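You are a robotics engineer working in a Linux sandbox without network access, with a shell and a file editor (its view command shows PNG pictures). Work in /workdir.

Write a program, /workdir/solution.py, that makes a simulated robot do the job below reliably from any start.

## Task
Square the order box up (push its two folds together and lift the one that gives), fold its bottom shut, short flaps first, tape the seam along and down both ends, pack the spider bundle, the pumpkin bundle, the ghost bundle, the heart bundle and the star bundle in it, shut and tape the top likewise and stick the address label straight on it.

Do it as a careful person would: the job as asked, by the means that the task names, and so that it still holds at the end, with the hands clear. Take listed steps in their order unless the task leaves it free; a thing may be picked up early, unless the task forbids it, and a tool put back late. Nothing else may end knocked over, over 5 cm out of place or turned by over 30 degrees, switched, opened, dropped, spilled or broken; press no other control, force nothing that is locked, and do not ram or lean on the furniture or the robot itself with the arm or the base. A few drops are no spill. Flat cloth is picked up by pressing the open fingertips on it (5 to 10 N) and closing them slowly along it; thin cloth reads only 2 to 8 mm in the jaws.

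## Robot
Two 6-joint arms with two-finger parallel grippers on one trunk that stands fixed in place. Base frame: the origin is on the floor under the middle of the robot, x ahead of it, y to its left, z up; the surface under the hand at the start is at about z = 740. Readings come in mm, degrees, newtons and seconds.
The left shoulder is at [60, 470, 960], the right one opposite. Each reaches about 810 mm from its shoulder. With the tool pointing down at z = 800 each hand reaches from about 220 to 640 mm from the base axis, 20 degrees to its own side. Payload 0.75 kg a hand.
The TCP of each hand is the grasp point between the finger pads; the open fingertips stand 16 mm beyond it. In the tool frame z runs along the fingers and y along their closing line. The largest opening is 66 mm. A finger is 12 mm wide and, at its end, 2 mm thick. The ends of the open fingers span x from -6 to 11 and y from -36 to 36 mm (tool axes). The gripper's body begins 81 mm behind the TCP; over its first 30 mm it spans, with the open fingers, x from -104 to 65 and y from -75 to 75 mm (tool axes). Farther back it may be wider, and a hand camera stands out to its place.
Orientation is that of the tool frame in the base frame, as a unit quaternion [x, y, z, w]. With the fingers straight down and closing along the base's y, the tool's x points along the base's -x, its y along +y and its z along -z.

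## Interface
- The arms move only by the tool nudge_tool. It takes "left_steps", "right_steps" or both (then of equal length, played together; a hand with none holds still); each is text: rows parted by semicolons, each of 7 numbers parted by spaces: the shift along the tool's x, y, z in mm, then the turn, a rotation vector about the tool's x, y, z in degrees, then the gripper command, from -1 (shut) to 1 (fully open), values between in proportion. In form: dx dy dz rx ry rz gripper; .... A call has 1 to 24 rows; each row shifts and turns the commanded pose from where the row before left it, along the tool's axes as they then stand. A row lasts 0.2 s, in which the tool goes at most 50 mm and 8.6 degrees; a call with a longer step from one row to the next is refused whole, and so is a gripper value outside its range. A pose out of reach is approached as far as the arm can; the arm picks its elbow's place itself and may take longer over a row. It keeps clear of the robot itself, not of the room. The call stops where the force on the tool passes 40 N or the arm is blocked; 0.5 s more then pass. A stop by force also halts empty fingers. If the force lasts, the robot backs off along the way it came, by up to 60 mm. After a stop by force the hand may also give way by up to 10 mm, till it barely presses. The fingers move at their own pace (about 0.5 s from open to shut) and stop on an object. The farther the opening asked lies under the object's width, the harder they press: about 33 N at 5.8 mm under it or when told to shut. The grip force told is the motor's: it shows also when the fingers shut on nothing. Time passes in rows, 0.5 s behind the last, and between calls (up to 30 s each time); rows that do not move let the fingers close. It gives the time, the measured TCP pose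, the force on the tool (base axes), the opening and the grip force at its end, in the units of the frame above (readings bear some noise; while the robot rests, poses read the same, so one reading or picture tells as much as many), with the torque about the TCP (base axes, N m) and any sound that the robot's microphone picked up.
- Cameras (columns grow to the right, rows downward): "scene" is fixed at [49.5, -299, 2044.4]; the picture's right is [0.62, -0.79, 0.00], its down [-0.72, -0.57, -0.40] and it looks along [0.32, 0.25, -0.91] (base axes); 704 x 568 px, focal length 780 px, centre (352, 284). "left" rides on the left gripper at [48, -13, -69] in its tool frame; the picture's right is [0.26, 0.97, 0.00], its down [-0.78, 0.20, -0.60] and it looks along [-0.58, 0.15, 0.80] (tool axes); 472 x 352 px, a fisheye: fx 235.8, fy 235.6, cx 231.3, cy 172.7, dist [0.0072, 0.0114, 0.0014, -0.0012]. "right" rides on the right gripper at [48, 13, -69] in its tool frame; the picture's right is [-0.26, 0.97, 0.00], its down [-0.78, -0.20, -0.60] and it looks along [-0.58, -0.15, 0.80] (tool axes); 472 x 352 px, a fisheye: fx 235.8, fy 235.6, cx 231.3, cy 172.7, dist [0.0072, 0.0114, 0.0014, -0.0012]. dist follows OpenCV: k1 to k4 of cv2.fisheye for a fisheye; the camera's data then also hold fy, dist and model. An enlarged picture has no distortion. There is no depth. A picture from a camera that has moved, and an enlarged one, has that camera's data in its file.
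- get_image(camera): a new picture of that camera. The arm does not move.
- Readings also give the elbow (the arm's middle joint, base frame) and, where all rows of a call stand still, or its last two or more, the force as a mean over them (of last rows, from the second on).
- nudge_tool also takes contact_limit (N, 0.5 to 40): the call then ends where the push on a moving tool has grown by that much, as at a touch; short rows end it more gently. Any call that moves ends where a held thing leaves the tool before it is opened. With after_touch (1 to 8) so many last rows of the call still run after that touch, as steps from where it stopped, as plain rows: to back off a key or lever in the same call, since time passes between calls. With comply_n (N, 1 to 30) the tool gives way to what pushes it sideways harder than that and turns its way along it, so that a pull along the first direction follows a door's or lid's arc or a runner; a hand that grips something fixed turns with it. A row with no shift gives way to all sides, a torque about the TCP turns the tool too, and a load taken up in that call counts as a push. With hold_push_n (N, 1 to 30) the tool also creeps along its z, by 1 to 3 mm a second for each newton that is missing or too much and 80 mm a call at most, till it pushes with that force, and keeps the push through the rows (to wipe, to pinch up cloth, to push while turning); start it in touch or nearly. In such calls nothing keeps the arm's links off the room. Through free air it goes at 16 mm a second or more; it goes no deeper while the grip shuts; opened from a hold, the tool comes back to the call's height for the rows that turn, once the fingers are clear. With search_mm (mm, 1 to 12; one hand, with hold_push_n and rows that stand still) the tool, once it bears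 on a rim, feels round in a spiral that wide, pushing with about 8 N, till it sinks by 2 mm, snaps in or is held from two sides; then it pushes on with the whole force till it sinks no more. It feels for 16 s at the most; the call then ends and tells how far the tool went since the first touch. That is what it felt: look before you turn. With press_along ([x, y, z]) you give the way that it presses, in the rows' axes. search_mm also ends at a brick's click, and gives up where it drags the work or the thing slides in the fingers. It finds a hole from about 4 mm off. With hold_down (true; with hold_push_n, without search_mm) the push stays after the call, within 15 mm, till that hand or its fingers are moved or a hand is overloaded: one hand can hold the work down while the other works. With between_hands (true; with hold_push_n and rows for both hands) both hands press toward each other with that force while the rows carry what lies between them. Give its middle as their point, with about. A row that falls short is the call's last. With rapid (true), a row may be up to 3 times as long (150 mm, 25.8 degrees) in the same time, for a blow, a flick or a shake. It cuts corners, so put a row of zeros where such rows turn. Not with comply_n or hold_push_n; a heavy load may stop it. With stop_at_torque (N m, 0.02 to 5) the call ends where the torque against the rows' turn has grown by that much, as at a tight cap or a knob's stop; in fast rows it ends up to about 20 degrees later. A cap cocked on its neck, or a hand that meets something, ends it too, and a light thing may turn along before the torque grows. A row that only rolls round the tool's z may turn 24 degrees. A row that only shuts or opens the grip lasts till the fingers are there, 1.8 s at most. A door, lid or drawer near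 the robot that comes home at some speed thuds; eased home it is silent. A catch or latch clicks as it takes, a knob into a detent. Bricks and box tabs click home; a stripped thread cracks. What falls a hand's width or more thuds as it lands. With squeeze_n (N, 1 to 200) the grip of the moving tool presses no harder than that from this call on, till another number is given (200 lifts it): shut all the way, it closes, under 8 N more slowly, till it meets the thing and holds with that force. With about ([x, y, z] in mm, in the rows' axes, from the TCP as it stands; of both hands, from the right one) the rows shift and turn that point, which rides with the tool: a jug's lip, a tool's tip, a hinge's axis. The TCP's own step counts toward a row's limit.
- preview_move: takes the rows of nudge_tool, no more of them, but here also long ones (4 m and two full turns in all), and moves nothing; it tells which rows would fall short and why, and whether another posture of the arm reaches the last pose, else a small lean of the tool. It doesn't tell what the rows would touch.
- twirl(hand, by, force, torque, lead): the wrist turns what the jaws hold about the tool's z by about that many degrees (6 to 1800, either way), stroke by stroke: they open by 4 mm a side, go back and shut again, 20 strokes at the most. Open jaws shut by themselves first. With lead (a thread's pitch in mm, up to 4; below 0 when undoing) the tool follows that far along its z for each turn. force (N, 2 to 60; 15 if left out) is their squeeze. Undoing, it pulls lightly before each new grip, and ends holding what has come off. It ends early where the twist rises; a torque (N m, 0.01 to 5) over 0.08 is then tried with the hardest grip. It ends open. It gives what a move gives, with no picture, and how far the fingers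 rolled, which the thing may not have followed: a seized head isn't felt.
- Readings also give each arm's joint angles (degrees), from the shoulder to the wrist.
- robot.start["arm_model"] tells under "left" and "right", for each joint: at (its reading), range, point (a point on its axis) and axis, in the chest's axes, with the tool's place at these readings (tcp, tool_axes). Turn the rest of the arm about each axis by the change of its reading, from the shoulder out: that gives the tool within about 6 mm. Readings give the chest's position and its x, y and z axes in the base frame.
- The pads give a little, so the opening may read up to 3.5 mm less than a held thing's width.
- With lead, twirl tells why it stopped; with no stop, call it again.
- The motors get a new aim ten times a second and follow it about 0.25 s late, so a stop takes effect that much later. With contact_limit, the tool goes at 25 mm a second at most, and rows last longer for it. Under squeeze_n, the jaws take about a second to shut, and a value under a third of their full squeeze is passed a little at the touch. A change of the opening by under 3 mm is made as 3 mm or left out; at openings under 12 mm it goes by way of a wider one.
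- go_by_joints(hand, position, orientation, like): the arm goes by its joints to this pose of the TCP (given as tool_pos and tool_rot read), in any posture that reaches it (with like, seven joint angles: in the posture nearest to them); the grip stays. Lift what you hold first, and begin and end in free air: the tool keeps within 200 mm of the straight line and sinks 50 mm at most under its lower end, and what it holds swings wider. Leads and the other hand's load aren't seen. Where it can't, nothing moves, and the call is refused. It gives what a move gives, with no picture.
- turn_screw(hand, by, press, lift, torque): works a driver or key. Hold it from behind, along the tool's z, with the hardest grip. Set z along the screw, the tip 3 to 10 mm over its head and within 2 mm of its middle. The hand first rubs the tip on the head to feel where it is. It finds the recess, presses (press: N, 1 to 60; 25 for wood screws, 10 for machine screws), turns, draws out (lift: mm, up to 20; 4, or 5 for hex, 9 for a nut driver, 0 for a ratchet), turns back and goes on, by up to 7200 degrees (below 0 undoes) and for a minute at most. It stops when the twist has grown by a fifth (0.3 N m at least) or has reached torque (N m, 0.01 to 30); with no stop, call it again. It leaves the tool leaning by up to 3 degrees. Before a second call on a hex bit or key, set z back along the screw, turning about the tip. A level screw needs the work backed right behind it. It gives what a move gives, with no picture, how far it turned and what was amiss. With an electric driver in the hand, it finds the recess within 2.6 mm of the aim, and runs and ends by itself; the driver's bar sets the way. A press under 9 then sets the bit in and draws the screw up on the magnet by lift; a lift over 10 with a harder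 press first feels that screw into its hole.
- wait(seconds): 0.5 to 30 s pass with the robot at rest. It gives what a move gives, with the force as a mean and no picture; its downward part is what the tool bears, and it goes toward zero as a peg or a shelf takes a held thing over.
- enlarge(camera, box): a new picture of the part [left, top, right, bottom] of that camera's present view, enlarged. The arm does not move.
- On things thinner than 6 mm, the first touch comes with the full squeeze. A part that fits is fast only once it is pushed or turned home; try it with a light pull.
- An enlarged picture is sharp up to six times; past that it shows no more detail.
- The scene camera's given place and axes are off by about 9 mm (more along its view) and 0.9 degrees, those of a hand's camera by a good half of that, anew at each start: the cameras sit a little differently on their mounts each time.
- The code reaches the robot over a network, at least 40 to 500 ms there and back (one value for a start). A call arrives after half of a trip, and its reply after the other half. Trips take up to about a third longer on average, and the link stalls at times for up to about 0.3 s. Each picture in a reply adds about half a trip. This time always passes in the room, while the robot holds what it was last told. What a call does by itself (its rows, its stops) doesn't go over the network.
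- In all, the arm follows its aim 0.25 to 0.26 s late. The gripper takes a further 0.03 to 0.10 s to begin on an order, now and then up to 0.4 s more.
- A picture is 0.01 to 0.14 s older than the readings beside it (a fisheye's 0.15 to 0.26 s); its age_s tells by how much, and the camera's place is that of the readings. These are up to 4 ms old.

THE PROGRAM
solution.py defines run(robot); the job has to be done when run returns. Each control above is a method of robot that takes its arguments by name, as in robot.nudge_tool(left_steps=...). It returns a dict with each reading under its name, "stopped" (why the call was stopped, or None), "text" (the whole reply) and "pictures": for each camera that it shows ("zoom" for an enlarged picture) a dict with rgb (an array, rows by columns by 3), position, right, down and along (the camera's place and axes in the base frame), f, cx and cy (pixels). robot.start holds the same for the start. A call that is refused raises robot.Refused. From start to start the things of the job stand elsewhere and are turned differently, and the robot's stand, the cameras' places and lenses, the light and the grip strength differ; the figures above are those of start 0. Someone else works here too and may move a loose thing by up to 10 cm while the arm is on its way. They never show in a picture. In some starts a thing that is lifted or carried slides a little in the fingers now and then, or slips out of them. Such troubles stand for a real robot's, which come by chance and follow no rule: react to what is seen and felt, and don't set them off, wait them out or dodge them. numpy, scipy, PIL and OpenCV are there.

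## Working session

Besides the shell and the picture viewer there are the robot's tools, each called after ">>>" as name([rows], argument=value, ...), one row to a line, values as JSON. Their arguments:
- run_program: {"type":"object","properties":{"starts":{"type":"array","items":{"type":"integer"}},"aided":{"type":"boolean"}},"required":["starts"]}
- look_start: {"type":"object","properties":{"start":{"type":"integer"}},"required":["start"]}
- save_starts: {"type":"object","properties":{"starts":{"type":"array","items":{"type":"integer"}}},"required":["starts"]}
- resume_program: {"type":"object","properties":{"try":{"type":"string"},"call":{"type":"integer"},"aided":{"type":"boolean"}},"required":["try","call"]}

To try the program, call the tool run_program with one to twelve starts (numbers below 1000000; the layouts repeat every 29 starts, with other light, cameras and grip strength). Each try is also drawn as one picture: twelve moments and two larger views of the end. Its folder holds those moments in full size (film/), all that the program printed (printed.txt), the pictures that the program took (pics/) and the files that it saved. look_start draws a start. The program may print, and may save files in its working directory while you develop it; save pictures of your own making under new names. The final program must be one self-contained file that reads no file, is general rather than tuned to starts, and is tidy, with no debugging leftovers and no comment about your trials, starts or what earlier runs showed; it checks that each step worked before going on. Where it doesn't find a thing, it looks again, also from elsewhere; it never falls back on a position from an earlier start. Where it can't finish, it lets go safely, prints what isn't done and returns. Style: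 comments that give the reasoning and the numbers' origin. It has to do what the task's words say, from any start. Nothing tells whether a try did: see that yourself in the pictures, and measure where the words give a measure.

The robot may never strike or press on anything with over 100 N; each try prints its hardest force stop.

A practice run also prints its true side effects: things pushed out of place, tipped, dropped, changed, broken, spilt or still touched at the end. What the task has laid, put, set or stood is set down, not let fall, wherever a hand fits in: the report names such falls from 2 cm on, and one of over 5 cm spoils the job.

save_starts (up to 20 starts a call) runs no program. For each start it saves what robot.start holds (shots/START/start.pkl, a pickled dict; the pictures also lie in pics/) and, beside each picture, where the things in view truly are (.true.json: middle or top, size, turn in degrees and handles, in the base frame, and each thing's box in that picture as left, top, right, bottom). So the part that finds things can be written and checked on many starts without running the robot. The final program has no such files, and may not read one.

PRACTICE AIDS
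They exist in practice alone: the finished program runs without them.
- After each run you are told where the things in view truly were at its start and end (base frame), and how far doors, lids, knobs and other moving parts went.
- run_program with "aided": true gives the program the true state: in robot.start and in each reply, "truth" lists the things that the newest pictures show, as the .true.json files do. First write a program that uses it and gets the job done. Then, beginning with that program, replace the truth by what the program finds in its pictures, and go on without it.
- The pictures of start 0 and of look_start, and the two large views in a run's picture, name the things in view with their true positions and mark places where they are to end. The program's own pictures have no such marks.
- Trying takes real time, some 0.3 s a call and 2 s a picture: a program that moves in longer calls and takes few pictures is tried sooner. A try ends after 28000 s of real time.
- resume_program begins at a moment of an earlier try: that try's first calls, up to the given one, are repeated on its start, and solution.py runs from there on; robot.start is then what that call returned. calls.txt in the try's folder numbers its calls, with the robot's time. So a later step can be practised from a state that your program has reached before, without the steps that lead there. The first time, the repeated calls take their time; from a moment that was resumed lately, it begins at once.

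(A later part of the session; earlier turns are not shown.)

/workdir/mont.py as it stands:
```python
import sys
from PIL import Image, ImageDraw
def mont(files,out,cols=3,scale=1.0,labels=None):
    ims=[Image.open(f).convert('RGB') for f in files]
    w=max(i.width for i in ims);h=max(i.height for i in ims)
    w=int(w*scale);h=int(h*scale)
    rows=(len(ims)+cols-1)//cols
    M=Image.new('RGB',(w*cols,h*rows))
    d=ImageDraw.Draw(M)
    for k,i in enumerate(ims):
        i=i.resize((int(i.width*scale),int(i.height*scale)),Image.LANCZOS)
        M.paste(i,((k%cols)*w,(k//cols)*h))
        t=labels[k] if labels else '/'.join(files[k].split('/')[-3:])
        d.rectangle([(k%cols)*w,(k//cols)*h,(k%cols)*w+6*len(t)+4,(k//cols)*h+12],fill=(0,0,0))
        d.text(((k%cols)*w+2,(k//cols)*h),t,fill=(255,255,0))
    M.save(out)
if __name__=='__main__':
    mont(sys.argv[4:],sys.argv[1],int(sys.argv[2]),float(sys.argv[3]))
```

```bash
cd /workdir; for s in 29 30 31 36 37 38 40 43 48 49 53 54; do echo "== $s: $(./ls1 077_$s 1 'span|trying' 20 | sed 's/span \[.*\] \([-0-9.]*\) {.*/\1/; s/; trying.*//' | tr '\n' ';')"; done; ./ls1 077_43 1 'peek|catch|bend_w|open_folds l' 70 150 | sed -n '1,14p;40,70p'
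```

```text
== 29: 76 9.1;79 TEST;
== 30: 69 9.0;
== 31: 68 8.0;
== 36: 73 8.4;
== 37: 71 7.4;
== 38: 78 8.2;
== 40: 67 9.4;
== 43: 69 8.4;72 TEST;121 29.6;126 the finger has slipped off the fold;174 9.2;
== 48: 66 8.3;
== 49: 73 8.6;
== 53: 71 8.2;
== 54: 68 10.1;71 TEST;
62 open_folds l [403 -5 743] err [1.7 0.5 2.3] F [-3 5 9] w 0 | r [434 -345 759] err [1.5 -4. -1. ] F [-1 -3 2] w 66
63 open_folds l [404 -5 743] err [2.4 0.2 2.5] F [-6 17 9] w 0 | r [431 -345 760] err [-1.5 -1.4 -0.4] F [2 -12 0] w 66
64 open_folds l [406 -6 743] err [4.6 -0.4 2.3] F [-9 26 10] w 0 | r [429 -346 759] err [-3.8 -2.1 -0.5] F [4 -21 0] w 66
65 open_folds l [407 -6 743] err [5.6 -0.6 2.4] F [-10 28 9] w 0 | r [428 -346 759] err [-4.6 -2.4 -0.5] F [1 -24 -1] w 66
66 open_folds l [408 -7 743] err [6.5 -1.5 2.3] F [-7 26 7] w 0 | r [430 -344 787] err [-3.1 -0. 1.7] F [1 -20 -1] w 66
67 peek front [416. -112. 742.] yaw -86.0 tilt 0 b=168 l=12
68 open_folds l [409 -8 742] err [7.2 -2.1 0.6] F [-1 14 4] w 0 | r [430 -332 824] err [-1.6 5.5 4.3] F [0 -12 1] w 66
69 peek front [417. -113. 742.] yaw -86.0 tilt 0 b=152 l=28
72 bend_walls l [411 -10 741] err [2.2 -2.8 -0.2] F [-2 5 3] w 0 | r [430 -328 832] err [-0.1 -0.1 3.1] F [2 -5 5] w 66
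72 TEST; trying again ['attempt', 'bend_walls']
114 open_folds l [433 1 741] err [-0.7 0.8 0.1] F [-4 6 8] w 0 | r [439 -341 759] err [3.2 -4.4 -0.3] F [-4 -6 2] w 66
115 open_folds l [436 0 741] err [2.7 0. 0.1] F [-4 16 8] w 0 | r [436 -341 759] err [0.1 -1.6 -0.7] F [2 -13 1] w 66
116 open_folds l [437 0 741] err [3.6 0. -0.1] F [-7 28 9] w 0 | r [433 -340 759] err [-3.1 -0.9 -0.5] F [-1 -23 1] w 66
117 open_folds l [438 0 741] err [4.5 -0.2 0.3] F [-7 26 7] w 0 | r [433 -340 759] err [-2.9 -1. -0.5] F [0 -22 0] w 66
186 bend_walls/bend_walls r [453 -196 897] err [1.8 0.8 0.6] F [6 4 4] w 66
187 bend_walls/bend_walls r [452 -194 906] err [0.7 1.3 -1.6] F [-5 -4 4] w 66
188 peek front [458. -124. 742.] yaw -88.0 tilt 0 b=85 l=95 r=95
189 bend_walls/bend_walls r [452 -243 994] err [1.7 2.5 -2.7] F [4 4 0] w 66
```

```bash
cd /workdir; ./ls1 077_43 1 'fit|peek|bend_w|span|room' 90 170 | sed -n '8,32p'; echo; ./ls1 077_29 1 'fit|peek|bend_w|catch' 90 170 | tail -26;
```

```text
40 make_room l [302 -41 827] err [-1.7 1.1 -8.3] F [-1 0 -3] w 0 | r [430 -328 839] err [0.3 2.5 -0. ] F [-2 -1 -4] w 0
43 fit l+r+s ok 219 0.79 s2 [412.1 -115. -84.9] shear 2 [-0. -0. -0. -0.] | true front [413. -108. 742.] yaw -85.0 tilt 0 b=178 l=2
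43 room [412.1 -115. -84.9] 8.8 None
48 fit l+r+s ok 256 0.75 s1 [411.6 -115.1 -84.7] shear 3 [0. -0. -1. -0.] | true front [413. -108. 742.] yaw -85.0 tilt 0 b=178 l=2
67 peek front [416. -112. 742.] yaw -86.0 tilt 0 b=168 l=12
69 peek front [417. -113. 742.] yaw -86.0 tilt 0 b=152 l=28
69 span [371.3 371. 370.9 368.9] 8.4 {'left': (0.9), 'right': (0.3)}
70 fit s ok 152 0.77 s2 [415.4 -119.9 -85.9] shear 31 [0. -0. -1. 0.] | true front [417. -113. 742.] yaw -86.0 tilt 0 b=152 l=28
72 bend_walls l [411 -10 741] err [2.2 -2.8 -0.2] F [-2 5 3] w 0 | r [430 -328 832] err [-0.1 -0.1 3.1] F [2 -5 5] w 66
72 TEST; trying again ['attempt', 'bend_walls']
85 fit s+l+r ok 443 0.75 s10 [415.4 -124.3 -86.3] shear 24 [2. -0. 0. 2.] | true front [418. -118. 742.] yaw -86.0 tilt 0 b=157 l=23 r=23
85 fit s+l+r ok 444 0.76 s2 [415.3 -124.7 -86.2] shear 24 [1. -0. 0. 0.] | true front [418. -118. 742.] yaw -86.0 tilt 0 b=157 l=23 r=23
85 fit s+l+r ok 459 0.72 s8 [415.7 -124. -86.4] shear 25 [2. 1. 3. 3.] | true front [418. -118. 742.] yaw -86.0 tilt 0 b=157 l=23 r=23
85 fit s+l+r BAD 474 0.46 s19 [415.4 -119.9 -85.9] shear 65 [0. -0. -1. 0.] | true front [418. -118. 742.] yaw -86.0 tilt 0 b=157 l=23 r=23
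85 fit s+l+r BAD 361 0.32 s15 [415.4 -119.9 -85.9] shear 85 [0. -0. -1. 0.] | true front [418. -118. 742.] yaw -86.0 tilt 0 b=157 l=23 r=23
85 room [415.3 -124.7 -86.2] 0.2 (([435.2, -109.6, -90. ]), 10)
86 make_room l [311 -45 839] err [-3.6 -1. -5. ] F [-4 9 0] w 0
87 make_room r [427 -326 896] err [-1.1 0. -0.2] F [-5 -1 0] w 0
90 fit l+r+s ok 171 0.85 s1 [416. -126.2 -86.5] shear 24 [1. -0. 0. 0.] | true b=157 l=23
91 make_room l [314 -47 762] err [-1.1 -1. -2. ] F [-4 8 1] w 0 | r [428 -341 762] err [-1.2 -1.5 -2.5] F [0 0 2] w 0
92 make_room l [332 -30 750] err [-8.1 -5.8 1.4] F [1 -11 7] w 0 | r [435 -329 752] err [-0.1 -4.7 2.8] F [-7 -8 17] w 0
93 make_room l [340 -22 836] err [-0.6 0.1 -8.4] F [0 1 -3] w 0 | r [437 -310 893] err [1.8 1.2 -3.2] F [-1 0 -2] w 0
96 fit l+r+s ok 216 0.98 s13 [434.5 -109.8 -89.8] shear 4 [1. -0. -0. 0.] | true front [436. -102. 742.] yaw -89.0 tilt 0 b=178 l=2
96 room [434.5 -109.8 -89.8] 10 None
101 fit l+r+s ok 264 0.91 s1 [434.3 -109.9 -89.6] shear 3 [1. -0. -0. 1.] | true front [436. -102. 742.] yaw -89.0 tilt 0 b=178 l=2

92 fit s+l+r ok 474 0.79 s9 [368.8 -50. -96.1] shear 25 [-2. -1. -0. 2.] | true front [372. -48. 742.] yaw -96.0 tilt 0 b=158 l=22 r=22
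92 fit s+l+r BAD 468 0.23 s5 [369.6 -43.7 -96. ] shear 65 [-2. -0. 2. -0.] | true front [372. -48. 742.] yaw -96.0 tilt 0 b=158 l=22 r=22
92 fit s+l+r BAD 395 0.32 s6 [369.6 -43.7 -96. ] shear 85 [-2. -0. 2. -0.] | true front [372. -48. 742.] yaw -96.0 tilt 0 b=158 l=22 r=22
93 catch_fold/approach l [381 75 839] err [-1. 0.6 -1.2] F [1 0 2] w 0
94 catch_fold/approach r [342 -287 876] err [-1.4 0.1 -2. ] F [-3 -3 0] w 66
97 fit l+r+s ok 269 0.87 s1 [368.2 -50.4 -96.1] shear 25 [-0. -2. 1. 0.] | true front [372. -48. 742.] yaw -96.0 tilt 0 b=158 l=22
98 catch_fold/set_stop l [383 75 757] err [1.3 1. 0.5] F [2 -2 1] w 0
105 catch_fold/set_stop l [381 76 741] err [-0.4 1.9 -2.9] F [4 -3 -3] w 0
106 catch_fold/set_stop l [379 60 741] err [-0.4 0.7 0.3] F [-6 6 12] w 0
107 catch_fold r [344 -271 793] err [-1.4 -2.5 0.7] F [-5 -5 1] w 66
108 catch_fold r [346 -271 800] err [1.2 -1.4 1.2] F [1 -6 0] w 66
109 peek front [372. -52. 742.] yaw -96.0 tilt 0 b=161 l=19
111 bend_walls/bend_walls l [380 60 741] err [0.1 -0. 0.1] F [-2 13 4] w 0 | r [358 -168 894] err [2.1 -4.7 0.1] F [-7 -16 6] w 66
112 peek front [372. -54. 743.] yaw -96.0 tilt 1 b=104 l=76 r=76
113 bend_walls/bend_walls r [358 -166 893] err [1.3 -10.8 -1.7] F [-8 -19 20] w 66
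114 peek front [373. -54. 743.] yaw -96.0 tilt 0 b=103 l=77 r=77
115 bend_walls/bend_walls l [342 169 872] err [0.1 -1. 0.5] F [3 -2 -1] w 0 | r [363 -108 896] err [1.1 3.1 0.1] F [1 -4 15] w 65
117 fit l+s ok 152 0.93 s4 [370.6 -54. -95.6] shear 98 [-1. -1. 1. -0.] | true front [373. -53. 742.] yaw -96.0 tilt 0 b=81 l=99 r=99
118 bend_walls/park l [273 659 1005] err [3.1 -0.5 5.3] F [0 0 -2] w 66
119 bend_walls/bend_walls r [371 -30 855] err [-1.1 -4.8 2.5] F [-5 -10 16] w 66
120 peek front [377. -57. 742.] yaw -96.0 tilt 0 b=45 l=135 r=135
121 bend_walls/bend_walls r [362 -135 897] err [-0.4 0.7 0.2] F [4 5 4] w 66
122 bend_walls/bend_walls r [361 -134 905] err [-1.6 1.1 -1.7] F [-5 -6 3] w 66
123 peek front [374. -63. 742.] yaw -94.0 tilt 0 b=93 l=87 r=87
124 bend_walls/bend_walls r [358 -183 993] err [0.1 1.7 -4. ] F [5 4 1] w 66
126 fit s+r ok 290 0.94 s4 [371.9 -64.9 -94. ] shear 82 [-2. -2. 1. 0.] | true front [374. -63. 742.] yaw -94.0 tilt 0 b=99 l=81 r=81
```

```bash
cd /workdir; ./ls1 076_48 6 '.' 200 190 | grep -v "find \|refine\|locate\|travel\|park" | cut -c1-190 | tail -42
```

```text
381 stow/take_bundle r [274 42 818] err [-2.9 2.1 -8.8] F [0 1 1] w 66
382 take_bundle/settle r [274 37 818] err [-2.6 -2.7 -8. ] F [0 1 0] w 66
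383 take_bundle/settle r [273 39 823] err [-3.1 -1.1 -3.7] F [0 0 -1] w 66
384 take_bundle/settle r [279 41 830] err [2.3 1.4 3.5] F [1 3 0] w 66
385 seen spider None ([306.0, 49.0, 755.0], None, 7.0, 0)
385 the spider bundle is not where it was; trying again ['attempt', 'stow', 'take_bundle']
386 again/back_off r [279 42 831] err [0.5 1. 1.5] F [-1 -4 0] w 66
387 again/back_off r [271 45 856] err [0.6 3.7 2.4] F [0 2 -2] w 66
388 again/back_off r [272 44 943] err [0.9 2.3 2.2] F [1 0 -1] w 66
389 again/back_off l [338 285 955] err [-0.1 0.7 0.3] F [3 -2 0] w 66
390 again/back_off l [338 284 981] err [0.5 -0.2 1.2] F [1 0 -3] w 66
391 again/back_off l [338 284 982] err [0.7 -0.3 1.9] F [1 -1 -2] w 66
396 find_box/look_from l [346 50 973] err [-4. 0.9 -3.5] F [-5 4 0] w 66
398 find_box/look_from r [325 -369 973] err [1.5 -1.8 -3.5] F [0 -1 1] w 66
399 fit s+l+r ok 384 0.85 s1 [359.3 -159.6 -111.2] shear 91 [2. -0. 1. 3.] | true front [440. -182. 787.] yaw -111.0 tilt 90 lt=-7 l=88 rb=90 r=88
399 found [359.3 -159.6 -111.2] {'lying': False, 'shear': (90.6), 'flaps': ([1.5, -0.1, 0.8, 3. ]), 'far_flaps': 90}
403 seek next bundle {Bundle(name='heart', closing=90, length=61, slot=(1, -1), half=(0, -27, 4, -20, 23, -20, 23, -3, 29, 4, 30, 14, 24, 23, 16, 26, 9, 25, 0, 17), only_right=()): (([357.1,
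405 stow/take_bundle r [270 42 817] err [-4.8 0.7 -9.9] F [2 1 1] w 66
406 take_bundle/settle r [272 40 820] err [-2.5 -1.7 -6.4] F [0 -3 0] w 66
407 take_bundle/settle r [276 42 826] err [1.7 -0.2 -0.4] F [0 2 0] w 66
408 seen spider [298. 43.9 9. ] ([306.0, 49.0, 755.0], None, 7.0, 0)
409 stow/take_bundle r [293 45 792] err [0.6 2.1 6.5] F [-1 -5 2] w 66
410 take_bundle/settle r [294 45 786] err [0.9 1.8 0.5] F [-2 -6 0] w 66
411 take_bundle/settle r [293 43 785] err [0.4 0.2 -0.3] F [-2 -6 2] w 66
412 stow/take_bundle r [304 43 758] err [-0.8 -1.8 -0.4] F [-2 -5 2] w 66
413 take_bundle/grip r [306 46 759] err [1. 1.2 0.8] F [1 0 5] w 44
414 stow/take_bundle r [303 44 819] err [-1.9 -1.5 -8.5] F [0 -1 -4] w 43
414 held 42.8 ([302.0, 53.0, 817.0], None, 11.0, 7)
415 stow/approach r [391 -174 962] err [-1.1 -2. 2.5] F [3 3 -1] w 43
417 fit r+s ok 128 0.86 s3 [371.8 -187.8 -115.8] shear 91 [1. -0. 1. 2.] | true front [450. -216. 787.] yaw -116.0 tilt 90 b=92 lb=90 lt=-5 l=88 r=88
418 stow/approach r [402 -203 960] err [-0.8 -0.1 0.5] F [3 5 0] w 43
420 fit r+s ok 143 0.78 s2 [371.9 -187.8 -115.8] shear 91 [1. -1. 1. 2.] | true front [450. -216. 787.] yaw -116.0 tilt 90 b=92 fb=90 lt=-5 l=88 r=88
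421 stow r [404 -204 932] err [0.5 -0.5 1.7] F [1 0 2] w 43
422 stow/settle r [403 -204 929] err [0.1 -0.8 -1.4] F [1 0 1] w 43
423 stow/settle r [403 -203 931] err [-0.4 0.3 1.1] F [1 1 1] w 43
424 stow r [403 -202 840] err [0. 0.8 0.4] F [1 0 0] w 43
425 stow r [403 -204 785] err [0.1 -0.8 -0.1] F [1 0 2] w 43
426 stow r [404 -203 770] err [0.3 0.2 -0.2] F [1 1 0] w 43
427 stow/grip r [404 -203 769] err [0.4 0. -0.7] F [0 1 2] w 66
428 stow r [402 -203 960] err [-1.1 0.4 0.3] F [0 0 -2] w 66
429 peek front [450. -216. 787.] yaw -116.0 tilt 90 b=92 fb=90 lt=-5 l=88 r=88
429 stowed u -5 e 30 z [743.0, 774.0] yaw 90 tilt 0
```

```bash
cd /workdir; for s in 48 53 29; do echo "=== $s"; for k in 6 7 8 9 10; do ./ls1 076_$s $k 'stowed|fit r|stow r|packing|trying|peek' 200 170 | grep -v "settle" | sed 's/ shear.*| true/ | true/; s/ b=.*//' | awk '/stow r/{n++; if(n<3) next} {print}' | head -9; done; done | cut -c1-130
```

```text
=== 48
339 packing (13.9, ([360., -170., -110.]), ([300., 40., 90.]))
351 peek front [439. -190. 792.] yaw -111.0 tilt 90 lb=90 lt=-20 l=88 rb=90 rt=-2 r=88
357 packing (15.8, ([359.5, -160.3, -111.4]), ([300., 40., 90.]))
385 the spider bundle is not where it was; trying again ['attempt', 'stow', 'take_bundle']
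417 fit r+s ok 128 0.86 s3 [371.8 -187.8 -115.8] | true front [450. -216. 787.] yaw -116.0 tilt 90
420 fit r+s ok 143 0.78 s2 [371.9 -187.8 -115.8] | true front [450. -216. 787.] yaw -116.0 tilt 90
425 stow r [403 -204 785] err [0.1 -0.8 -0.1] F [1 0 2] w 43
426 stow r [404 -203 770] err [0.3 0.2 -0.2] F [1 1 0] w 43
428 stow r [402 -203 960] err [-1.1 0.4 0.3] F [0 0 -2] w 66
430 packing (13.8, ([360., -170., -110.]), ([300., 40., 90.]))
442 peek front [440. -195. 787.] yaw -112.0 tilt 90 lb=90 lt=-24 l=88 rb=90 rt=2 r=88
458 the fingers have missed the pumpkin bundle; trying again ['attempt', 'hand_over', 'take_bundle']
508 fit r+s ok 128 0.71 s0 [359.4 -171.7 -111.6] | true front [440. -194. 787.] yaw -112.0 tilt 90
514 stow r [370 -243 795] err [0.4 -1.1 0.7] F [1 2 1] w 54
515 stow r [371 -243 781] err [1.5 -0.5 1.5] F [1 0 3] w 54
517 stow r [371 -241 970] err [1.6 1. 0.4] F [0 -1 -2] w 66
518 peek front [440. -194. 787.] yaw -112.0 tilt 90
518 stowed u 69 e 36 z [747.0, 778.0] yaw 181 tilt 0
537 the ghost bundle is not where it was; trying again ['attempt', 'stow', 'take_bundle']
568 fit r+s ok 101 0.80 s0 [359.3 -172. -111.6] | true front [440. -194. 787.] yaw -112.0 tilt 90
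572 stow r [414 -128 794] err [-0.7 -0.7 0.1] F [1 1 1] w 52
573 stow r [414 -128 781] err [-0.2 -0.6 2. ] F [-2 -2 6] w 52
575 stow r [414 -126 971] err [-0.7 1.2 1.5] F [0 0 -3] w 66
576 peek front [440. -194. 787.] yaw -112.0 tilt 90
576 stowed u -64 e 32 z [747.0, 778.0] yaw 183 tilt 0
596 the heart bundle is not where it was; trying again ['attempt', 'stow', 'take_bundle']
630 fit r+s ok 131 0.79 s4 [346.2 -248.3 -134.4] | true front [411. -296. 787.] yaw -135.0 tilt 90 bb=90
633 fit r+s ok 121 0.65 s0 [346.1 -248.5 -134.4] | true front [411. -296. 787.] yaw -135.0 tilt 90 bb=90
637 stow r [278 -268 794] err [0.6 0.4 -0.1] F [1 1 1] w 52
638 stow r [278 -266 783] err [0. 2.1 3.3] F [0 0 7] w 52
640 stow r [279 -268 971] err [1.3 0.7 1.4] F [1 0 -3] w 66
641 peek front [411. -296. 787.] yaw -135.0 tilt 90 bb=90
641 stowed u 69 e -34 z [747.0, 778.0] yaw 273 tilt 0
642 packing (13.8, ([360., -170., -110.]), ([300., 40., 90.]))
642 the left hand cannot get to [428. -164. 954.]; trying again ['attempt', 'g', 'carry_open_box']
656 packing (13.8, ([360., -170., -110.]), ([300., 40., 90.]))
656 the left hand cannot get to [428. -163. 954.]; trying again ['attempt', 'g', 'carry_open_box']
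671 packing (13.8, ([360., -170., -110.]), ([300., 40., 90.]))
=== 53
339 packing ((7.3), ([400., -190., -100.]), ([300., -20., 90.]))
351 peek front [475. -205. 790.] yaw -102.0 tilt 90 lb=90 lt=-22 l=87 rb=90 r=87
389 fit r+s ok 162 0.86 s1 [416.5 -190.8 -105.6] | true front [488. -211. 787.] yaw -107.0 tilt 90
394 stow r [450 -200 787] err [0.1 0.6 1.5] F [0 0 2] w 42
395 stow r [450 -200 771] err [-0.4 0.5 0.6] F [0 0 1] w 42
397 stow r [452 -199 959] err [1.8 1.5 -0.7] F [0 0 -2] w 66
398 peek front [488. -211. 787.] yaw -107.0 tilt 90
398 stowed u -2 e 29 z [743.0, 774.0] yaw 90 tilt 0
399 packing ((7.2), ([400., -190., -100.]), ([300., -20., 90.]))
410 peek front [472. -207. 788.] yaw -102.0 tilt 90 lb=90 lt=-24 l=87 rb=90 r=87
442 fit r+s ok 119 0.90 s2 [416.6 -235.7 -103.9] | true front [488. -253. 787.] yaw -105.0 tilt 90 bb=90
445 fit r+s ok 122 0.89 s0 [416.7 -236.2 -103.9] | true front [488. -253. 787.] yaw -105.0 tilt 90
449 stow r [436 -306 794] err [0. -1. -0.8] F [1 0 2] w 52
450 stow r [438 -305 782] err [2.1 0. 3.2] F [0 0 6] w 52
452 stow r [437 -303 969] err [1.5 1.7 -0.5] F [1 0 -3] w 66
453 peek front [488. -253. 787.] yaw -105.0 tilt 90
453 stowed u 72 e 42 z [747.0, 778.0] yaw 192 tilt 0
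454 packing ((7.2), ([400., -190., -100.]), ([300., -20., 90.]))
454 the left hand cannot get to [445. -122. 954.]; trying again ['attempt', 'g', 'carry_open_box']
467 packing ((7.2), ([400., -190., -100.]), ([300., -20., 90.]))
467 the left hand cannot get to [444. -120. 954.]; trying again ['attempt', 'g', 'carry_open_box']
480 packing ((7.2), ([400., -190., -100.]), ([300., -20., 90.]))
=== 29
421 packing (7.2, ([335.8, -189.7, -100.7]), ([360., 60., 120.]))
431 the spider bundle is not where it was; trying again ['attempt', 'hand_over', 'take_bundle']
468 the spider bundle is not where it was; trying again ['attempt', 'stow', 'take_bundle']
496 fit r+s ok 118 0.92 s1 [336.5 -190.7 -101.1] | true front [411. -201. 787.] yaw -101.0 tilt 90
500 stow r [370 -198 785] err [-0.7 -0.1 0.3] F [1 2 1] w 42
501 stow r [370 -199 770] err [-0.7 -1.2 -0.4] F [0 1 1] w 42
503 stow r [370 -198 959] err [-1. -0.8 -1. ] F [-1 -1 -4] w 66
504 peek front [411. -201. 787.] yaw -101.0 tilt 90
504 stowed u -1 e 28 z [743.0, 774.0] yaw 88 tilt 0
531 fit r+s ok 97 0.91 s0 [336.5 -191. -100.8] | true front [411. -201. 787.] yaw -101.0 tilt 90
535 stow r [359 -258 794] err [0.2 0.4 0. ] F [0 1 2] w 54
536 stow r [360 -258 781] err [1. 0.7 1.7] F [1 0 5] w 54
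538 stow r [359 -258 968] err [-0.5 0.2 -1. ] F [0 -1 -2] w 66
539 peek front [411. -201. 787.] yaw -101.0 tilt 90
539 stowed u 69 e 34 z [747.0, 778.0] yaw 181 tilt 0
561 the ghost bundle is not where it was; trying again ['attempt', 'stow', 'take_bundle']
590 fit r+s ok 79 0.92 s1 [336.8 -190.3 -100.9] | true front [411. -201. 787.] yaw -101.0 tilt 90
596 stow r [382 -135 795] err [-0.8 0.8 1.1] F [0 1 1] w 52
597 stow r [384 -136 782] err [0.9 0.5 3.2] F [-1 0 4] w 52
599 stow r [383 -136 969] err [-0. -0.1 -0.4] F [-1 0 -3] w 66
600 peek front [411. -201. 787.] yaw -101.0 tilt 90
600 stowed u -66 e 32 z [747.0, 778.0] yaw 177 tilt 0
616 the heart bundle is not where it was; trying again ['attempt', 'stow', 'take_bundle']
645 fit r+s ok 128 0.84 s2 [337.2 -190.7 -100.8] | true front [411. -201. 787.] yaw -101.0 tilt 90 bb=90
649 stow r [292 -245 795] err [0.8 0.4 0.2] F [2 0 2] w 52
650 stow r [292 -243 783] err [0.5 2.1 3.5] F [1 1 7] w 52
652 stow r [291 -245 967] err [0. 0.5 -1.9] F [-1 -1 -2] w 66
653 peek front [411. -201. 787.] yaw -101.0 tilt 90 bb=90
653 stowed u 68 e -32 z [747.0, 778.0] yaw 274 tilt 0
680 fit r+s ok 99 0.95 s1 [336.7 -191.6 -100.6] | true front [410. -202. 787.] yaw -101.0 tilt 90 bb=90
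687 stow r [314 -125 796] err [0.2 -0.5 2.1] F [1 1 1] w 51
688 stow r [314 -124 784] err [0.2 -0.2 4.3] F [0 -2 6] w 51
690 stow r [314 -125 969] err [0.4 -0.8 -0.7] F [0 0 -3] w 66
691 peek front [410. -202. 787.] yaw -101.0 tilt 90 bb=90
691 stowed u -62 e -33 z [747.0, 778.0] yaw 268 tilt 0
```

```bash
cd /workdir; grep -h -B1 "seen .* None" runs/076_start{29,31,36,48,53}/log.txt | grep -v "^--" | cut -c1-140; ls runs/076_start48/pics | grep -E "right.png" | tail -22 | tr '\n' ' '; grep -n "def best_match" -B32 -A42 src/2_vision.py
```

```text
431 refine spider [548.  243.7 261. ] 0.69
431 seen spider None ([548.0, 242.0, 769.0], None, -99.0, 0)
452 refine spider [548.4 243.8 260. ] 0.70
452 seen spider [548.4 243.8 260. ] ([548.0, 242.0, 769.0], None, -99.0, 0)
468 refine spider [354.4  63.5  42. ] 0.20
468 seen spider None ([353.0, 65.0, 755.0], None, 42.0, 0)
489 refine spider [355.   63.7  42. ] 0.35
489 seen spider [355.   63.7  42. ] ([353.0, 65.0, 755.0], None, 42.0, 0)
510 refine pumpkin [476.3 274.3 263. ] 0.64
510 seen pumpkin [476.3 274.3 263. ] ([476.0, 272.0, 769.0], None, -96.0, 0)
524 refine pumpkin [361.4  57.9 120. ] 0.33
524 seen pumpkin [361.4  57.9 120. ] ([358.0, 58.0, 755.0], None, 121.0, 0)
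543 refine ghost [467.9 180.7 263. ] 0.63
543 seen ghost [467.9 180.7 263. ] ([466.0, 179.0, 769.0], None, -96.0, 0)
561 refine ghost [362.8  57.2 120. ] 0.21
561 seen ghost None ([359.0, 58.0, 755.0], None, 120.0, 0)
583 refine ghost [362.1  57.2 120. ] 0.32
583 seen ghost [362.1  57.2 120. ] ([359.0, 58.0, 755.0], None, 120.0, 0)
604 refine heart [382.6 284.  265. ] 0.75
604 seen heart [382.6 284.  265. ] ([382.0, 283.0, 769.0], None, -96.0, 0)
616 refine heart [404.1  34.8  14. ] 0.23
616 seen heart None ([359.0, 59.0, 755.0], None, 29.0, 0)
637 refine heart [360.8  58.5  28. ] 0.34
637 seen heart [360.8  58.5  28. ] ([359.0, 59.0, 755.0], None, 29.0, 0)
657 refine star [370.8 191.8 265. ] 0.60
657 seen star [370.8 191.8 265. ] ([372.0, 189.0, 769.0], None, -96.0, 0)
672 refine star [362.1  56.5  28. ] 0.27
672 seen star [362.1  56.5  28. ] ([359.0, 57.0, 755.0], None, 27.0, 0)
335 refine spider [344.9 329.    7. ] 0.59
335 seen spider [344.9 329.    7. ] ([346.0, 327.0, 769.0], None, 8.0, 0)
353 refine spider [372.5  48.7 -12. ] 0.19
353 seen spider None ([317.0, 25.0, 755.0], None, 12.0, 0)
376 refine spider [313.7  27.2  12. ] 0.21
376 seen spider None ([317.0, 25.0, 755.0], None, 12.0, 0)
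399 refine spider [313.7  27.2  12. ] 0.21
399 seen spider None ([317.0, 25.0, 755.0], None, 12.0, 0)
466 refine spider [601.2  55.9 262. ] 0.45
466 seen spider [601.2  55.9 262. ] ([604.0, 50.0, 769.0], None, -98.0, 0)
367 refine spider [539.4 226.1 263. ] 0.56
367 seen spider [539.4 226.1 263. ] ([544.0, 229.0, 769.0], None, -97.0, 0)
385 refine spider [346.9  72.2  12. ] 0.19
385 seen spider None ([306.0, 49.0, 755.0], None, 7.0, 0)
408 refine spider [298.   43.9   9. ] 0.27
408 seen spider [298.   43.9   9. ] ([306.0, 49.0, 755.0], None, 7.0, 0)
452 refine pumpkin [455.7 281.9 262. ] 0.73
452 seen pumpkin [455.7 281.9 262. ] ([459.0, 287.0, 769.0], None, -97.0, 0)
481 refine pumpkin [438.2 287.7 273. ] 0.74
481 seen pumpkin [438.2 287.7 273. ] ([441.0, 293.0, 769.0], None, -85.0, 0)
500 refine pumpkin [307.7  39.3  90. ] 0.33
500 seen pumpkin [307.7  39.3  90. ] ([314.0, 44.0, 755.0], None, 89.0, 0)
522 refine ghost [443.3 188.9 263. ] 0.73
522 seen ghost [443.3 188.9 263. ] ([446.0, 194.0, 769.0], None, -97.0, 0)
537 refine ghost [341.3  60.3  84. ] 0.26
537 seen ghost None ([311.0, 44.0, 755.0], None, 89.0, 0)
560 refine ghost [305.4  39.4  90. ] 0.32
560 seen ghost [305.4  39.4  90. ] ([311.0, 44.0, 755.0], None, 89.0, 0)
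580 refine heart [361.3 297.  263. ] 0.74
580 seen heart [361.3 297.  263. ] ([364.0, 299.0, 769.0], None, -97.0, 0)
596 refine heart [345.5  61.    4. ] 0.25
596 seen heart None ([314.0, 43.0, 755.0], None, 9.0, 0)
619 refine heart [307.3  38.7   8. ] 0.42
619 seen heart [307.3  38.7   8. ] ([314.0, 43.0, 755.0], None, 9.0, 0)
364 refine spider [514.5 164.7 273. ] 0.62
364 seen spider [514.5 164.7 273. ] ([513.0, 160.0, 769.0], None, -87.0, 0)
381 refine spider [288.8 -11.6   8. ] 0.35
381 seen spider [288.8 -11.6   8. ] ([289.0, -13.0, 755.0], None, 7.0, 0)
419 refine pumpkin [419.6 203.5 272. ] 0.73
419 seen pumpkin [419.6 203.5 272. ] ([419.0, 202.0, 769.0], None, -87.0, 0)
434 refine pumpkin [303.5 -20.7  86. ] 0.44
434 seen pumpkin [303.5 -20.7  86. ] ([302.0, -21.0, 755.0], None, 87.0, 0)
391_right.png 423_right.png 437_right.png 446_right.png 455_right.png 458_right.png 474_right.png 485_right.png 512_right.png 541_right.png 548_right.png 579_right.png 594_right.png 603_right.png 610_right.png 640_right.png 655_right.png 664_right.png 674_right.png 677_right.png 702_right.png 717_right.png 201-    for view in views:
202-        line = outline_of(solids, view, view.eye, 16)
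203-        if len(line.solid) < 5:
204-            continue
205-        points = line.points(solids)
206-        # Probes 6 mm to either side of the outline, fixed to the thing, bridge the gaps of the grid.
207-        aside = view.rays(line.pixel + line.normal) - view.rays(line.pixel)
208-        for i, yaw in enumerate(yaws):
209-            inner, outer = (likeness(view.sample(view.pixels(
210-                (points + side * unit(aside) - middle) @ spin(2, yaw).T + middle + shifts[:, None]))) for side in (-6, 6))
211-            score[i] += np.nan_to_num(inner - outer).mean(1)
212-    i, j = np.unravel_index(score.argmax(), score.shape)
213-    return np.array([*shifts[j, :2], yaws[i]])
214-
215-
216-class Plan:
217-    """Views laid onto a level plane, so that lengths and angles on it can be read off."""
218-
219-    def __init__(self, views, middle, size, mm):
220-        self.mm, self.origin = mm, np.array([middle[0] - size[0] / 2, middle[1] - size[1] / 2, middle[2]])
221-        i, j = np.meshgrid(np.arange(0, size[0], mm), np.arange(0, size[1], mm))
222-        points = self.points = self.origin + np.stack([i, j, 0 * i], axis=-1)
223-        self.rgb, best = np.full(points.shape, np.nan, np.float32), np.zeros(i.shape)
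224-        for view in views:
225-            # Each point is taken from the view that looks down on it most steeply.
226-            rgb, steep = view.sample(view.pixels(points)), unit(view.eye.p - points)[..., 2]
227-            better = np.isfinite(rgb[..., 0]) & (steep > best)
228-            self.rgb[better], best[better] = rgb[better], steep[better]
229-
230-    def point(self, column, row):
231-        return self.origin + [column * self.mm, row * self.mm, 0]
232-
233:    def best_match(self, image, polygons, yaws, rim=14, depth=200, within=math.inf):
234-        """Place (x, y, yaw) and score (1 at best) where the image is 0 on a rim round the polygons, and 1 that deep in.
235-        It is sought within so many mm of the plan's middle."""
236-        image = np.nan_to_num(2 * image - 1).astype(np.float32)
237-        allowed = (norm(self.points - self.points.mean((0, 1))) < within).astype(np.uint8)
238-        r = int((max(norm(polygon).max() for polygon in polygons) + rim) / self.mm) + 2
239-        inside = np.zeros((8 * r + 4, 8 * r + 4), np.uint8)         # drawn four times as fine
240-        for polygon in polygons:
241-            cv2.fillPoly(inside, [(4 * (polygon / self.mm + r) + 1.5).round().astype(np.int32)], 1)
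242-        around = (cv2.distanceTransform(1 - inside, cv2.DIST_L2, 5) < 4 * rim / self.mm) & (inside == 0)
243-        inside = inside * (cv2.distanceTransform(inside, cv2.DIST_L2, 5) < 4 * depth / self.mm)
244-        kernel = cv2.resize(8 * (inside / inside.sum() - around / around.sum()), None, fx=0.25, fy=0.25, interpolation=cv2.INTER_AREA)
245-        best = (None, -2)
246-        for yaw in yaws:
247-            turned = cv2.warpAffine(kernel, cv2.getRotationMatrix2D((r, r), -float(yaw), 1), kernel.shape)
248-            _, score, _, at = cv2.minMaxLoc(cv2.filter2D(image, -1, turned, borderType=cv2.BORDER_CONSTANT), allowed)
249-            if score > best[1]:
250-                best = (np.array([*self.point(*at)[:2], yaw]), score)
251-        return best
252-
253-
254-def at_place(solids, place):
255-    return solids.placed(np.array([*place[:2], 0]), spin(2, place[2]))
256-
257-
258-def refine(views, solids, likeness, place):
259-    """The place (x, y, yaw) of a thing from its outline, starting some mm off; None if the outline does not show."""
260-    fit = fit_outline(views, lambda x: at_place(solids, x), lambda x: [view.eye for view in views], likeness,
261-                      place, np.diag([15.0, 15.0, 6.0]) ** 2, reaches=(13, 8, 5, 3, 3))
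262-    return fit.x if fit.good else None
263-
264-
265-# ---------------------------------------------------------------- what is known of the robot's errors and the box
266-
267-# Where the top corner of an open finger shows in its camera, on the plane of the fingertips (tool axes).
268-FINGER_CORNER = np.array([8.2, 33.6, 0.0])
269-
270-
271-class Rig:
272-    """One Gaussian estimate of the errors in the readings, and of where the box stands.
273-
274-    The box has known sizes and stands on a known table, so every picture of it measures the camera's true pose.
275-    For each arm: offsets of the six joints, shift and turn of the shoulder, shift and turn of the camera's mount.
```

```bash
cd /workdir; for s in 29 31 48 53; do echo "$s: $(grep -n 'get_image' runs/076_start$s/calls.txt | wc -l) $(ls runs/076_start$s/pics | grep -c right.png)"; done; grep -n "class View" -A62 src/2_vision.py; sed -n 1,45p src/2_vision.py | grep -n "def \|return"; grep -n "def ramp" -A50 src/2_vision.py
```

```text
29: 175 57
31: 106 29
48: 150 49
53: 125 37
3:class View:
4-    """A picture with its lens. An 'eye' is the camera's Pose, its axes right, down and along."""
5-
6-    def __init__(self, camera, picture):
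7-        self.camera = camera
8-        self.rgb = balanced(cv2.GaussianBlur(picture['rgb'].astype(np.float32), (0, 0), 0.7))
9-        u, _, v = np.linalg.svd(np.column_stack([picture['right'], picture['down'], picture['along']]))
10-        self.told = Pose(np.array(picture['position'], float), u @ v)
11-        self.focal = np.array([picture['f'], picture.get('fy', picture['f'])])
12-        self.centre = np.array([picture['cx'], picture['cy']])
13-        self.bulge = [*picture['dist'][::-1], 1] if picture.get('model') == 'fisheye' else None
14-        self.eye = self.told
15-        self.joints, self.play = None, 0
16-        self.free = np.ones(self.rgb.shape[:2], np.float32)
17-
18-    def pixels(self, points, eye=None):
19-        eye = eye or self.eye
20-        d = (points - eye.p) @ eye.R
21-        if self.bulge is None:
22-            return self.centre + self.focal * d[..., :2] / np.maximum(d[..., 2:], 1)
23-        r = norm(d[..., :2])[..., None] + 1e-9
24-        t = np.minimum(np.arctan2(r, d[..., 2:]), 1.6)
25-        return self.centre + self.focal * d[..., :2] / r * t * np.polyval(self.bulge, t * t)
26-
27-    def rays(self, pixels, eye=None):
28-        a = (pixels - self.centre) / self.focal
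29-        r = norm(a)[..., None] + 1e-9
30-        t = np.arctan(r)
31-        if self.bulge is not None:
32-            for _ in range(4):
33-                t = np.minimum(r, 1.6) / np.polyval(self.bulge, t * t)
34-        return np.concatenate([a / r * np.sin(t), np.cos(t)], axis=-1) @ (eye or self.eye).R.T
35-
36-    def hide(self, points, grow):
37-        """Mark the hull of these points as showing the robot."""
38-        hull = np.zeros(self.free.shape, np.uint8)
39-        cv2.fillConvexPoly(hull, cv2.convexHull(self.pixels(points, self.told).round().astype(np.int32)), 1)
40-        self.free[cv2.dilate(hull, np.ones((grow, grow), np.uint8)) > 0] = 0
41-
42-    def hide_balls(self, middles, radii):
43-        off = middles - self.eye.p
44-        for px, size, ahead in zip(self.pixels(middles), radii / norm(off), unit(off) @ self.eye.R[:, 2]):
45-            if ahead > 0.2:
46-                cv2.circle(self.free, tuple(px.round().astype(int)), int(self.focal[0] * min(size, 0.8)), 0, -1)
47-
48-    def sample(self, pixels):
49-        """Colours at an array of pixels; NaN outside the picture and on the robot."""
50-        pixels = pixels.astype(np.float32)
51-        colour, free = (cv2.remap(image, pixels[..., 0], pixels[..., 1], cv2.INTER_LINEAR) for image in (self.rgb, self.free))
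52-        return np.where(free[..., None] > 0.99, colour, np.nan)
53-
54-
55-def log_ratio(rgb, a, b):
56-    """Ratios of channels hardly change with shade; the 8 grey levels calm the noise in the dark."""
57-    return np.log((rgb[..., a] + 8) / (rgb[..., b] + 8))
58-
59-
60-def balanced(rgb):
61-    """Take out colour cast and exposure: what is bright and nearly grey, mostly the table, becomes a grey of 140."""
62-    some = rgb[::4, ::4].reshape(-1, 3)
63-    grey = some[(np.abs(log_ratio(some, 0, 2)) < 0.26) & (some.min(1) > 85)]
64-    if len(grey) < 200:
65-        return rgb
6:    def __init__(self, camera, picture):
18:    def pixels(self, points, eye=None):
22:            return self.centre + self.focal * d[..., :2] / np.maximum(d[..., 2:], 1)
25:        return self.centre + self.focal * d[..., :2] / r * t * np.polyval(self.bulge, t * t)
27:    def rays(self, pixels, eye=None):
34:        return np.concatenate([a / r * np.sin(t), np.cos(t)], axis=-1) @ (eye or self.eye).R.T
36:    def hide(self, points, grow):
42:    def hide_balls(self, middles, radii):
70:def ramp(value, low, high):
71-    return np.clip((value - low) / (high - low), 0, 1)
72-
73-
74-def card_like(rgb):
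75-    """ln(red/blue) is within 0.15 of zero for the grey table, and 0.5 to 1 for card."""
76-    return ramp(log_ratio(rgb, 0, 2), 0.05, 0.55)
77-
78-
79-def red_like(rgb):
80-    """The gun's red falls off from red to green only; card and orange cloth fall off evenly down to blue."""
81-    return ramp(log_ratio(rgb, 0, 1) - log_ratio(rgb, 1, 2), 0.2, 0.6)
82-
83-
84-def tape_like(rgb):
85-    """ln(green/blue) is about 0.4 for card and over 1 for the orange tape."""
86-    return ramp(log_ratio(rgb, 1, 2), 0.4, 0.9)
87-
88-
89-def paper_like(rgb):
90-    return ramp(rgb.min(-1), 100, 175)
91-
92-
93-def board_like(rgb):
94-    """Darker than the table, or coloured like a bundle."""
95-    return np.maximum(1 - ramp(rgb.mean(-1), 88, 118), ramp(log_ratio(rgb, 0, 2), 0.1, 0.3))
96-
97-
98-class Outline(NamedTuple):
99-    """Points on a model's outline: on which solid, where on it, and their pixels and outward normals."""
100-    solid: np.ndarray
101-    spot: np.ndarray
102-    pixel: np.ndarray
103-    normal: np.ndarray
104-
105-    def points(self, solids):
106-        return solids.middle[self.solid] + (solids.axes[self.solid] @ self.spot[..., None])[..., 0]
107-
108-    def only(self, keep):
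109-        return Outline(*(column[keep] for column in self))
110-
111-
112-def outline_of(solids, view, eye, spacing=8):
113-    """Sample every edge of the solids, and keep what has solid on one side in the picture and none on the other."""
114-    rows = []
115-    for k, half in enumerate(solids.half):
116-        for a in range(3):
117-            n = int(2 * half[a] / spacing)
118-            for signs in itertools.product((-1, 1), repeat=2):
119-                spot = np.roll(np.column_stack([(np.arange(n) * 2 + 1) / max(n, 1) - 1, np.tile(signs, (n, 1))]), a, axis=1)
120-                rows.append(np.column_stack([np.full(n, k), np.full(n, a), spot * half]))
```

```bash
cd /workdir; python3 mont.py v/a.png 4 1 runs/076_start29/fit_{489,524,583,637,672}_r.jpg runs/076_start48/fit_{408,500,560,619}_r.jpg runs/076_start53/fit_{381,434}_r.jpg runs/076_start48/fit_452_l.jpg
```

```text
(no output)
```

View /workdir/v/a.png

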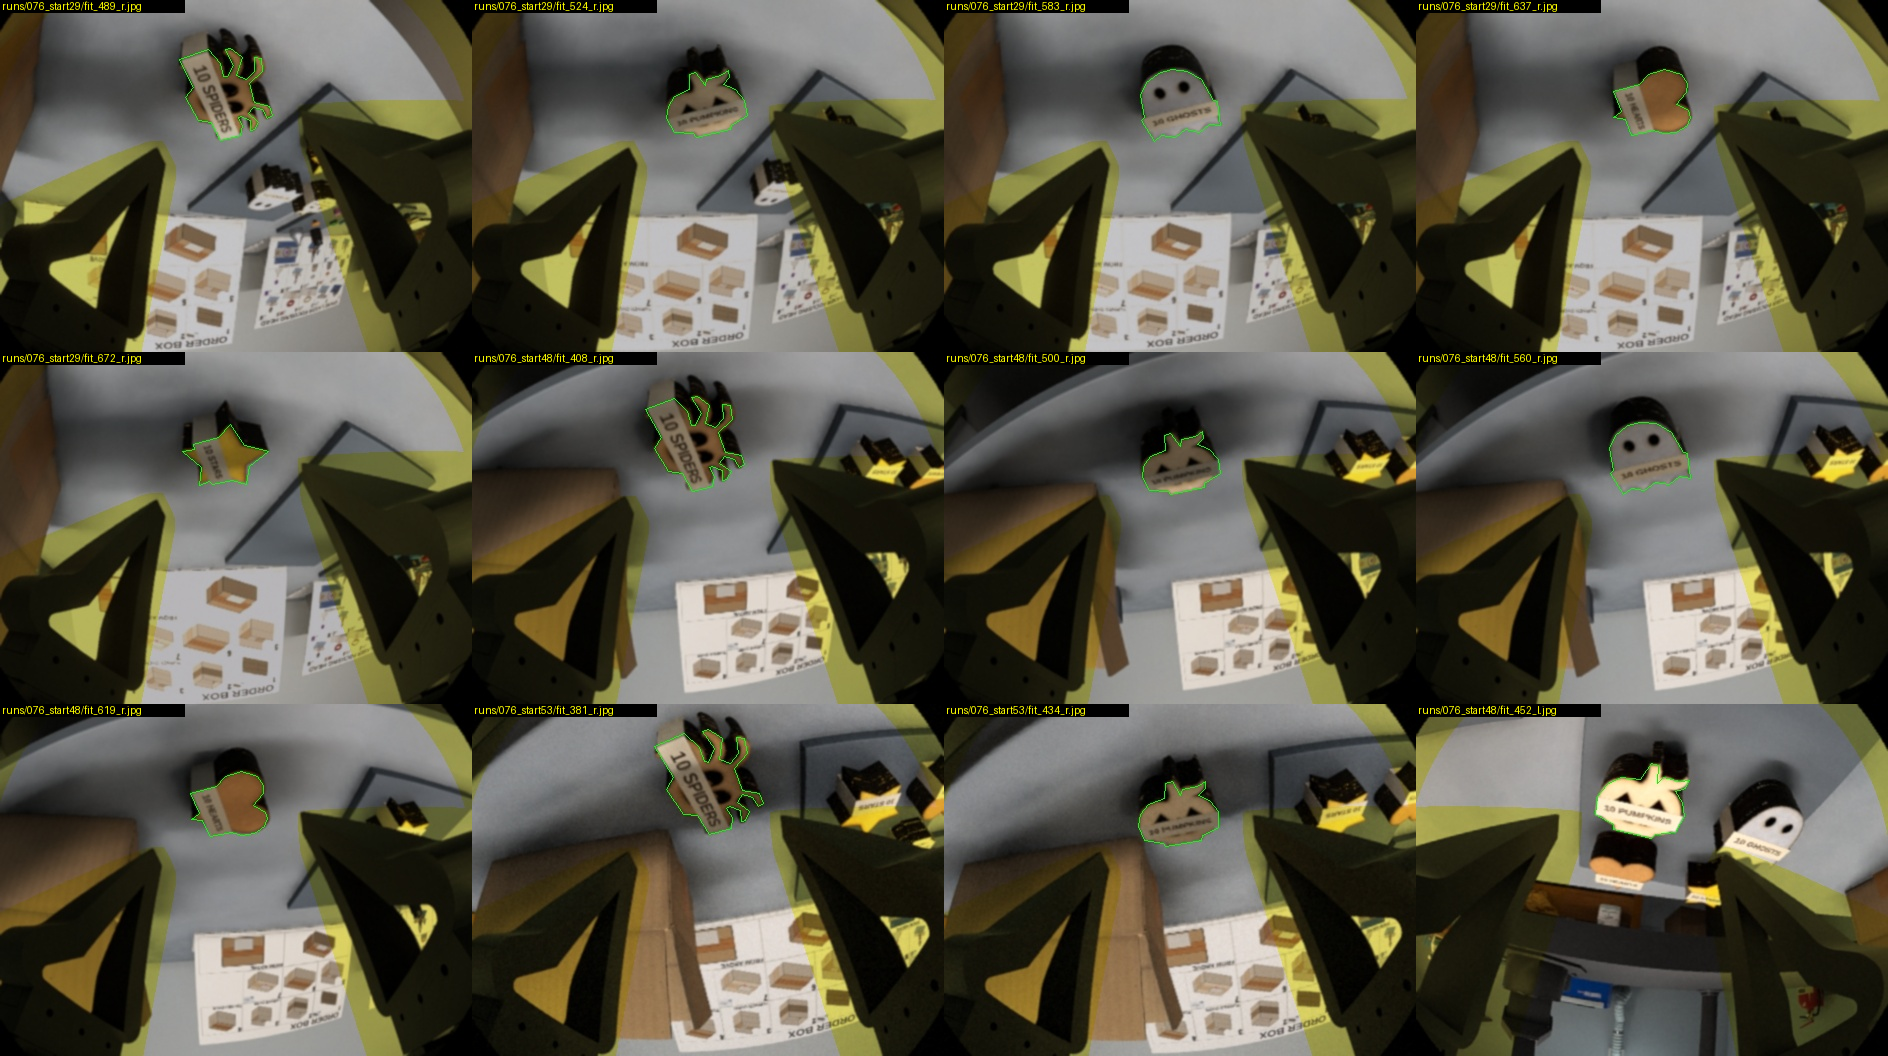

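```bash
cd /workdir; cat runs/076_start48/pics/391_right.json | head -c 700; echo; grep -n "class Rig" -A60 src/2_vision.py | grep -n "def \|PART" ; grep -n "def eye" -A16 src/2_vision.py; sed -n 383,386p runs/076_start48/calls.txt; ls runs/076_start48/pics/*.png | wc -l; grep -c "get_image\|enlarge" runs/076_start48/calls.txt
```

```text
{"position": [282.7, -239.6, 1044.3], "right": [0.5586, 0.8275, 0.0577], "down": [0.6676, -0.4897, 0.5608], "along": [0.4923, -0.2748, -0.826], "f": 235.8, "cx": 231.3, "cy": 172.7, "fy": 235.6, "dist": [0.0072, 0.0114, 0.0014, -0.0012], "model": "fisheye", "age_s": 0.233}
8:278-    PART = {'left': np.arange(18), 'right': np.arange(18, 36), 'scene': np.arange(36, 42), 'box': np.arange(42, 45)}
12:282-    def __init__(self):
16:286-    def tool(self, hand, q, x=None):
18:288-        error = (self.x if x is None else x)[self.PART[hand]]
22:292-    def joints(self, hand, pose):
24:294-        error = self.x[self.PART[hand]]
29:299-    def eye(self, view, x=None, play=0):
30:300-        error = (self.x if x is None else x)[self.PART[view.camera]]
37:307-    def update(self, miss, spread):
47:317-    def see_fingers(self, views):
59:329-            def miss(x):
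299:    def eye(self, view, x=None, play=0):
300-        error = (self.x if x is None else x)[self.PART[view.camera]]
301-        if view.camera == 'scene':
302-            return Pose(view.told.p + error[:3], turn(error[3:]) @ view.told.R)
303-        read, true = forward(view.camera, view.joints), self.tool(view.camera, view.joints + play, x)
304-        return Pose(true.p + true.R @ (read.R.T @ (view.told.p - read.p) + error[12:15]),
305-                    true.R @ turn(error[15:]) @ read.R.T @ view.told.R)
306-
307-    def update(self, miss, spread):
308-        """A Kalman step: miss(x) would be zero but for noise of that spread. An unlikely miss is left out."""
309-        now = miss(self.x)
310-        slope = np.column_stack([(miss(self.x + 0.01 * e) - now) / 0.01 for e in np.eye(len(self.x))])
311-        weight = np.linalg.inv(slope @ self.covariance @ slope.T + spread ** 2 * np.eye(len(now)))
312-        if now @ weight @ now < 25:
313-            gain = self.covariance @ slope.T @ weight
314-            self.x -= gain @ now
315-            self.covariance -= gain @ slope @ self.covariance
--
408:    def eyes_at(x):
409-        full = rig.x.copy()
410-        full[used] = x[:n]
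411-        return [rig.eye(view, full, play) for view, play in zip(views, x[n + 8:].reshape(-1, 6))]
412-
413-    def attempt(mm, deg):
414-        known = rig.covariance + np.diag(np.r_[np.zeros(42), mm, mm, deg] / 2) ** 2
415-        covariance = np.diag(np.r_[np.zeros(n), extra ** 2])
416-        covariance[:n, :n] = known[np.ix_(used, used)]
417-        start = prior.copy()
418-        if mm > 10:
419-            start[:3] += rough_shift(views, solids_at(prior), np.r_[prior[:2], 0], card_like, mm, deg)
420-        return fit_outline(views, solids_at, eyes_at, card_like, prior, covariance, start), known
421-
422-    fit, known = attempt(*moved)
423-    if fit.share < 0.85 or not fit.good:
424-        fit, known = max((fit, known), attempt(*np.maximum(moved, (120, 32))), key=lambda found: found[0].good * found[0].share)
383 695.6 s nudge_tool
384 697.0 s nudge_tool
385 697.1 s get_image
386 698.7 s nudge_tool
202
199
```

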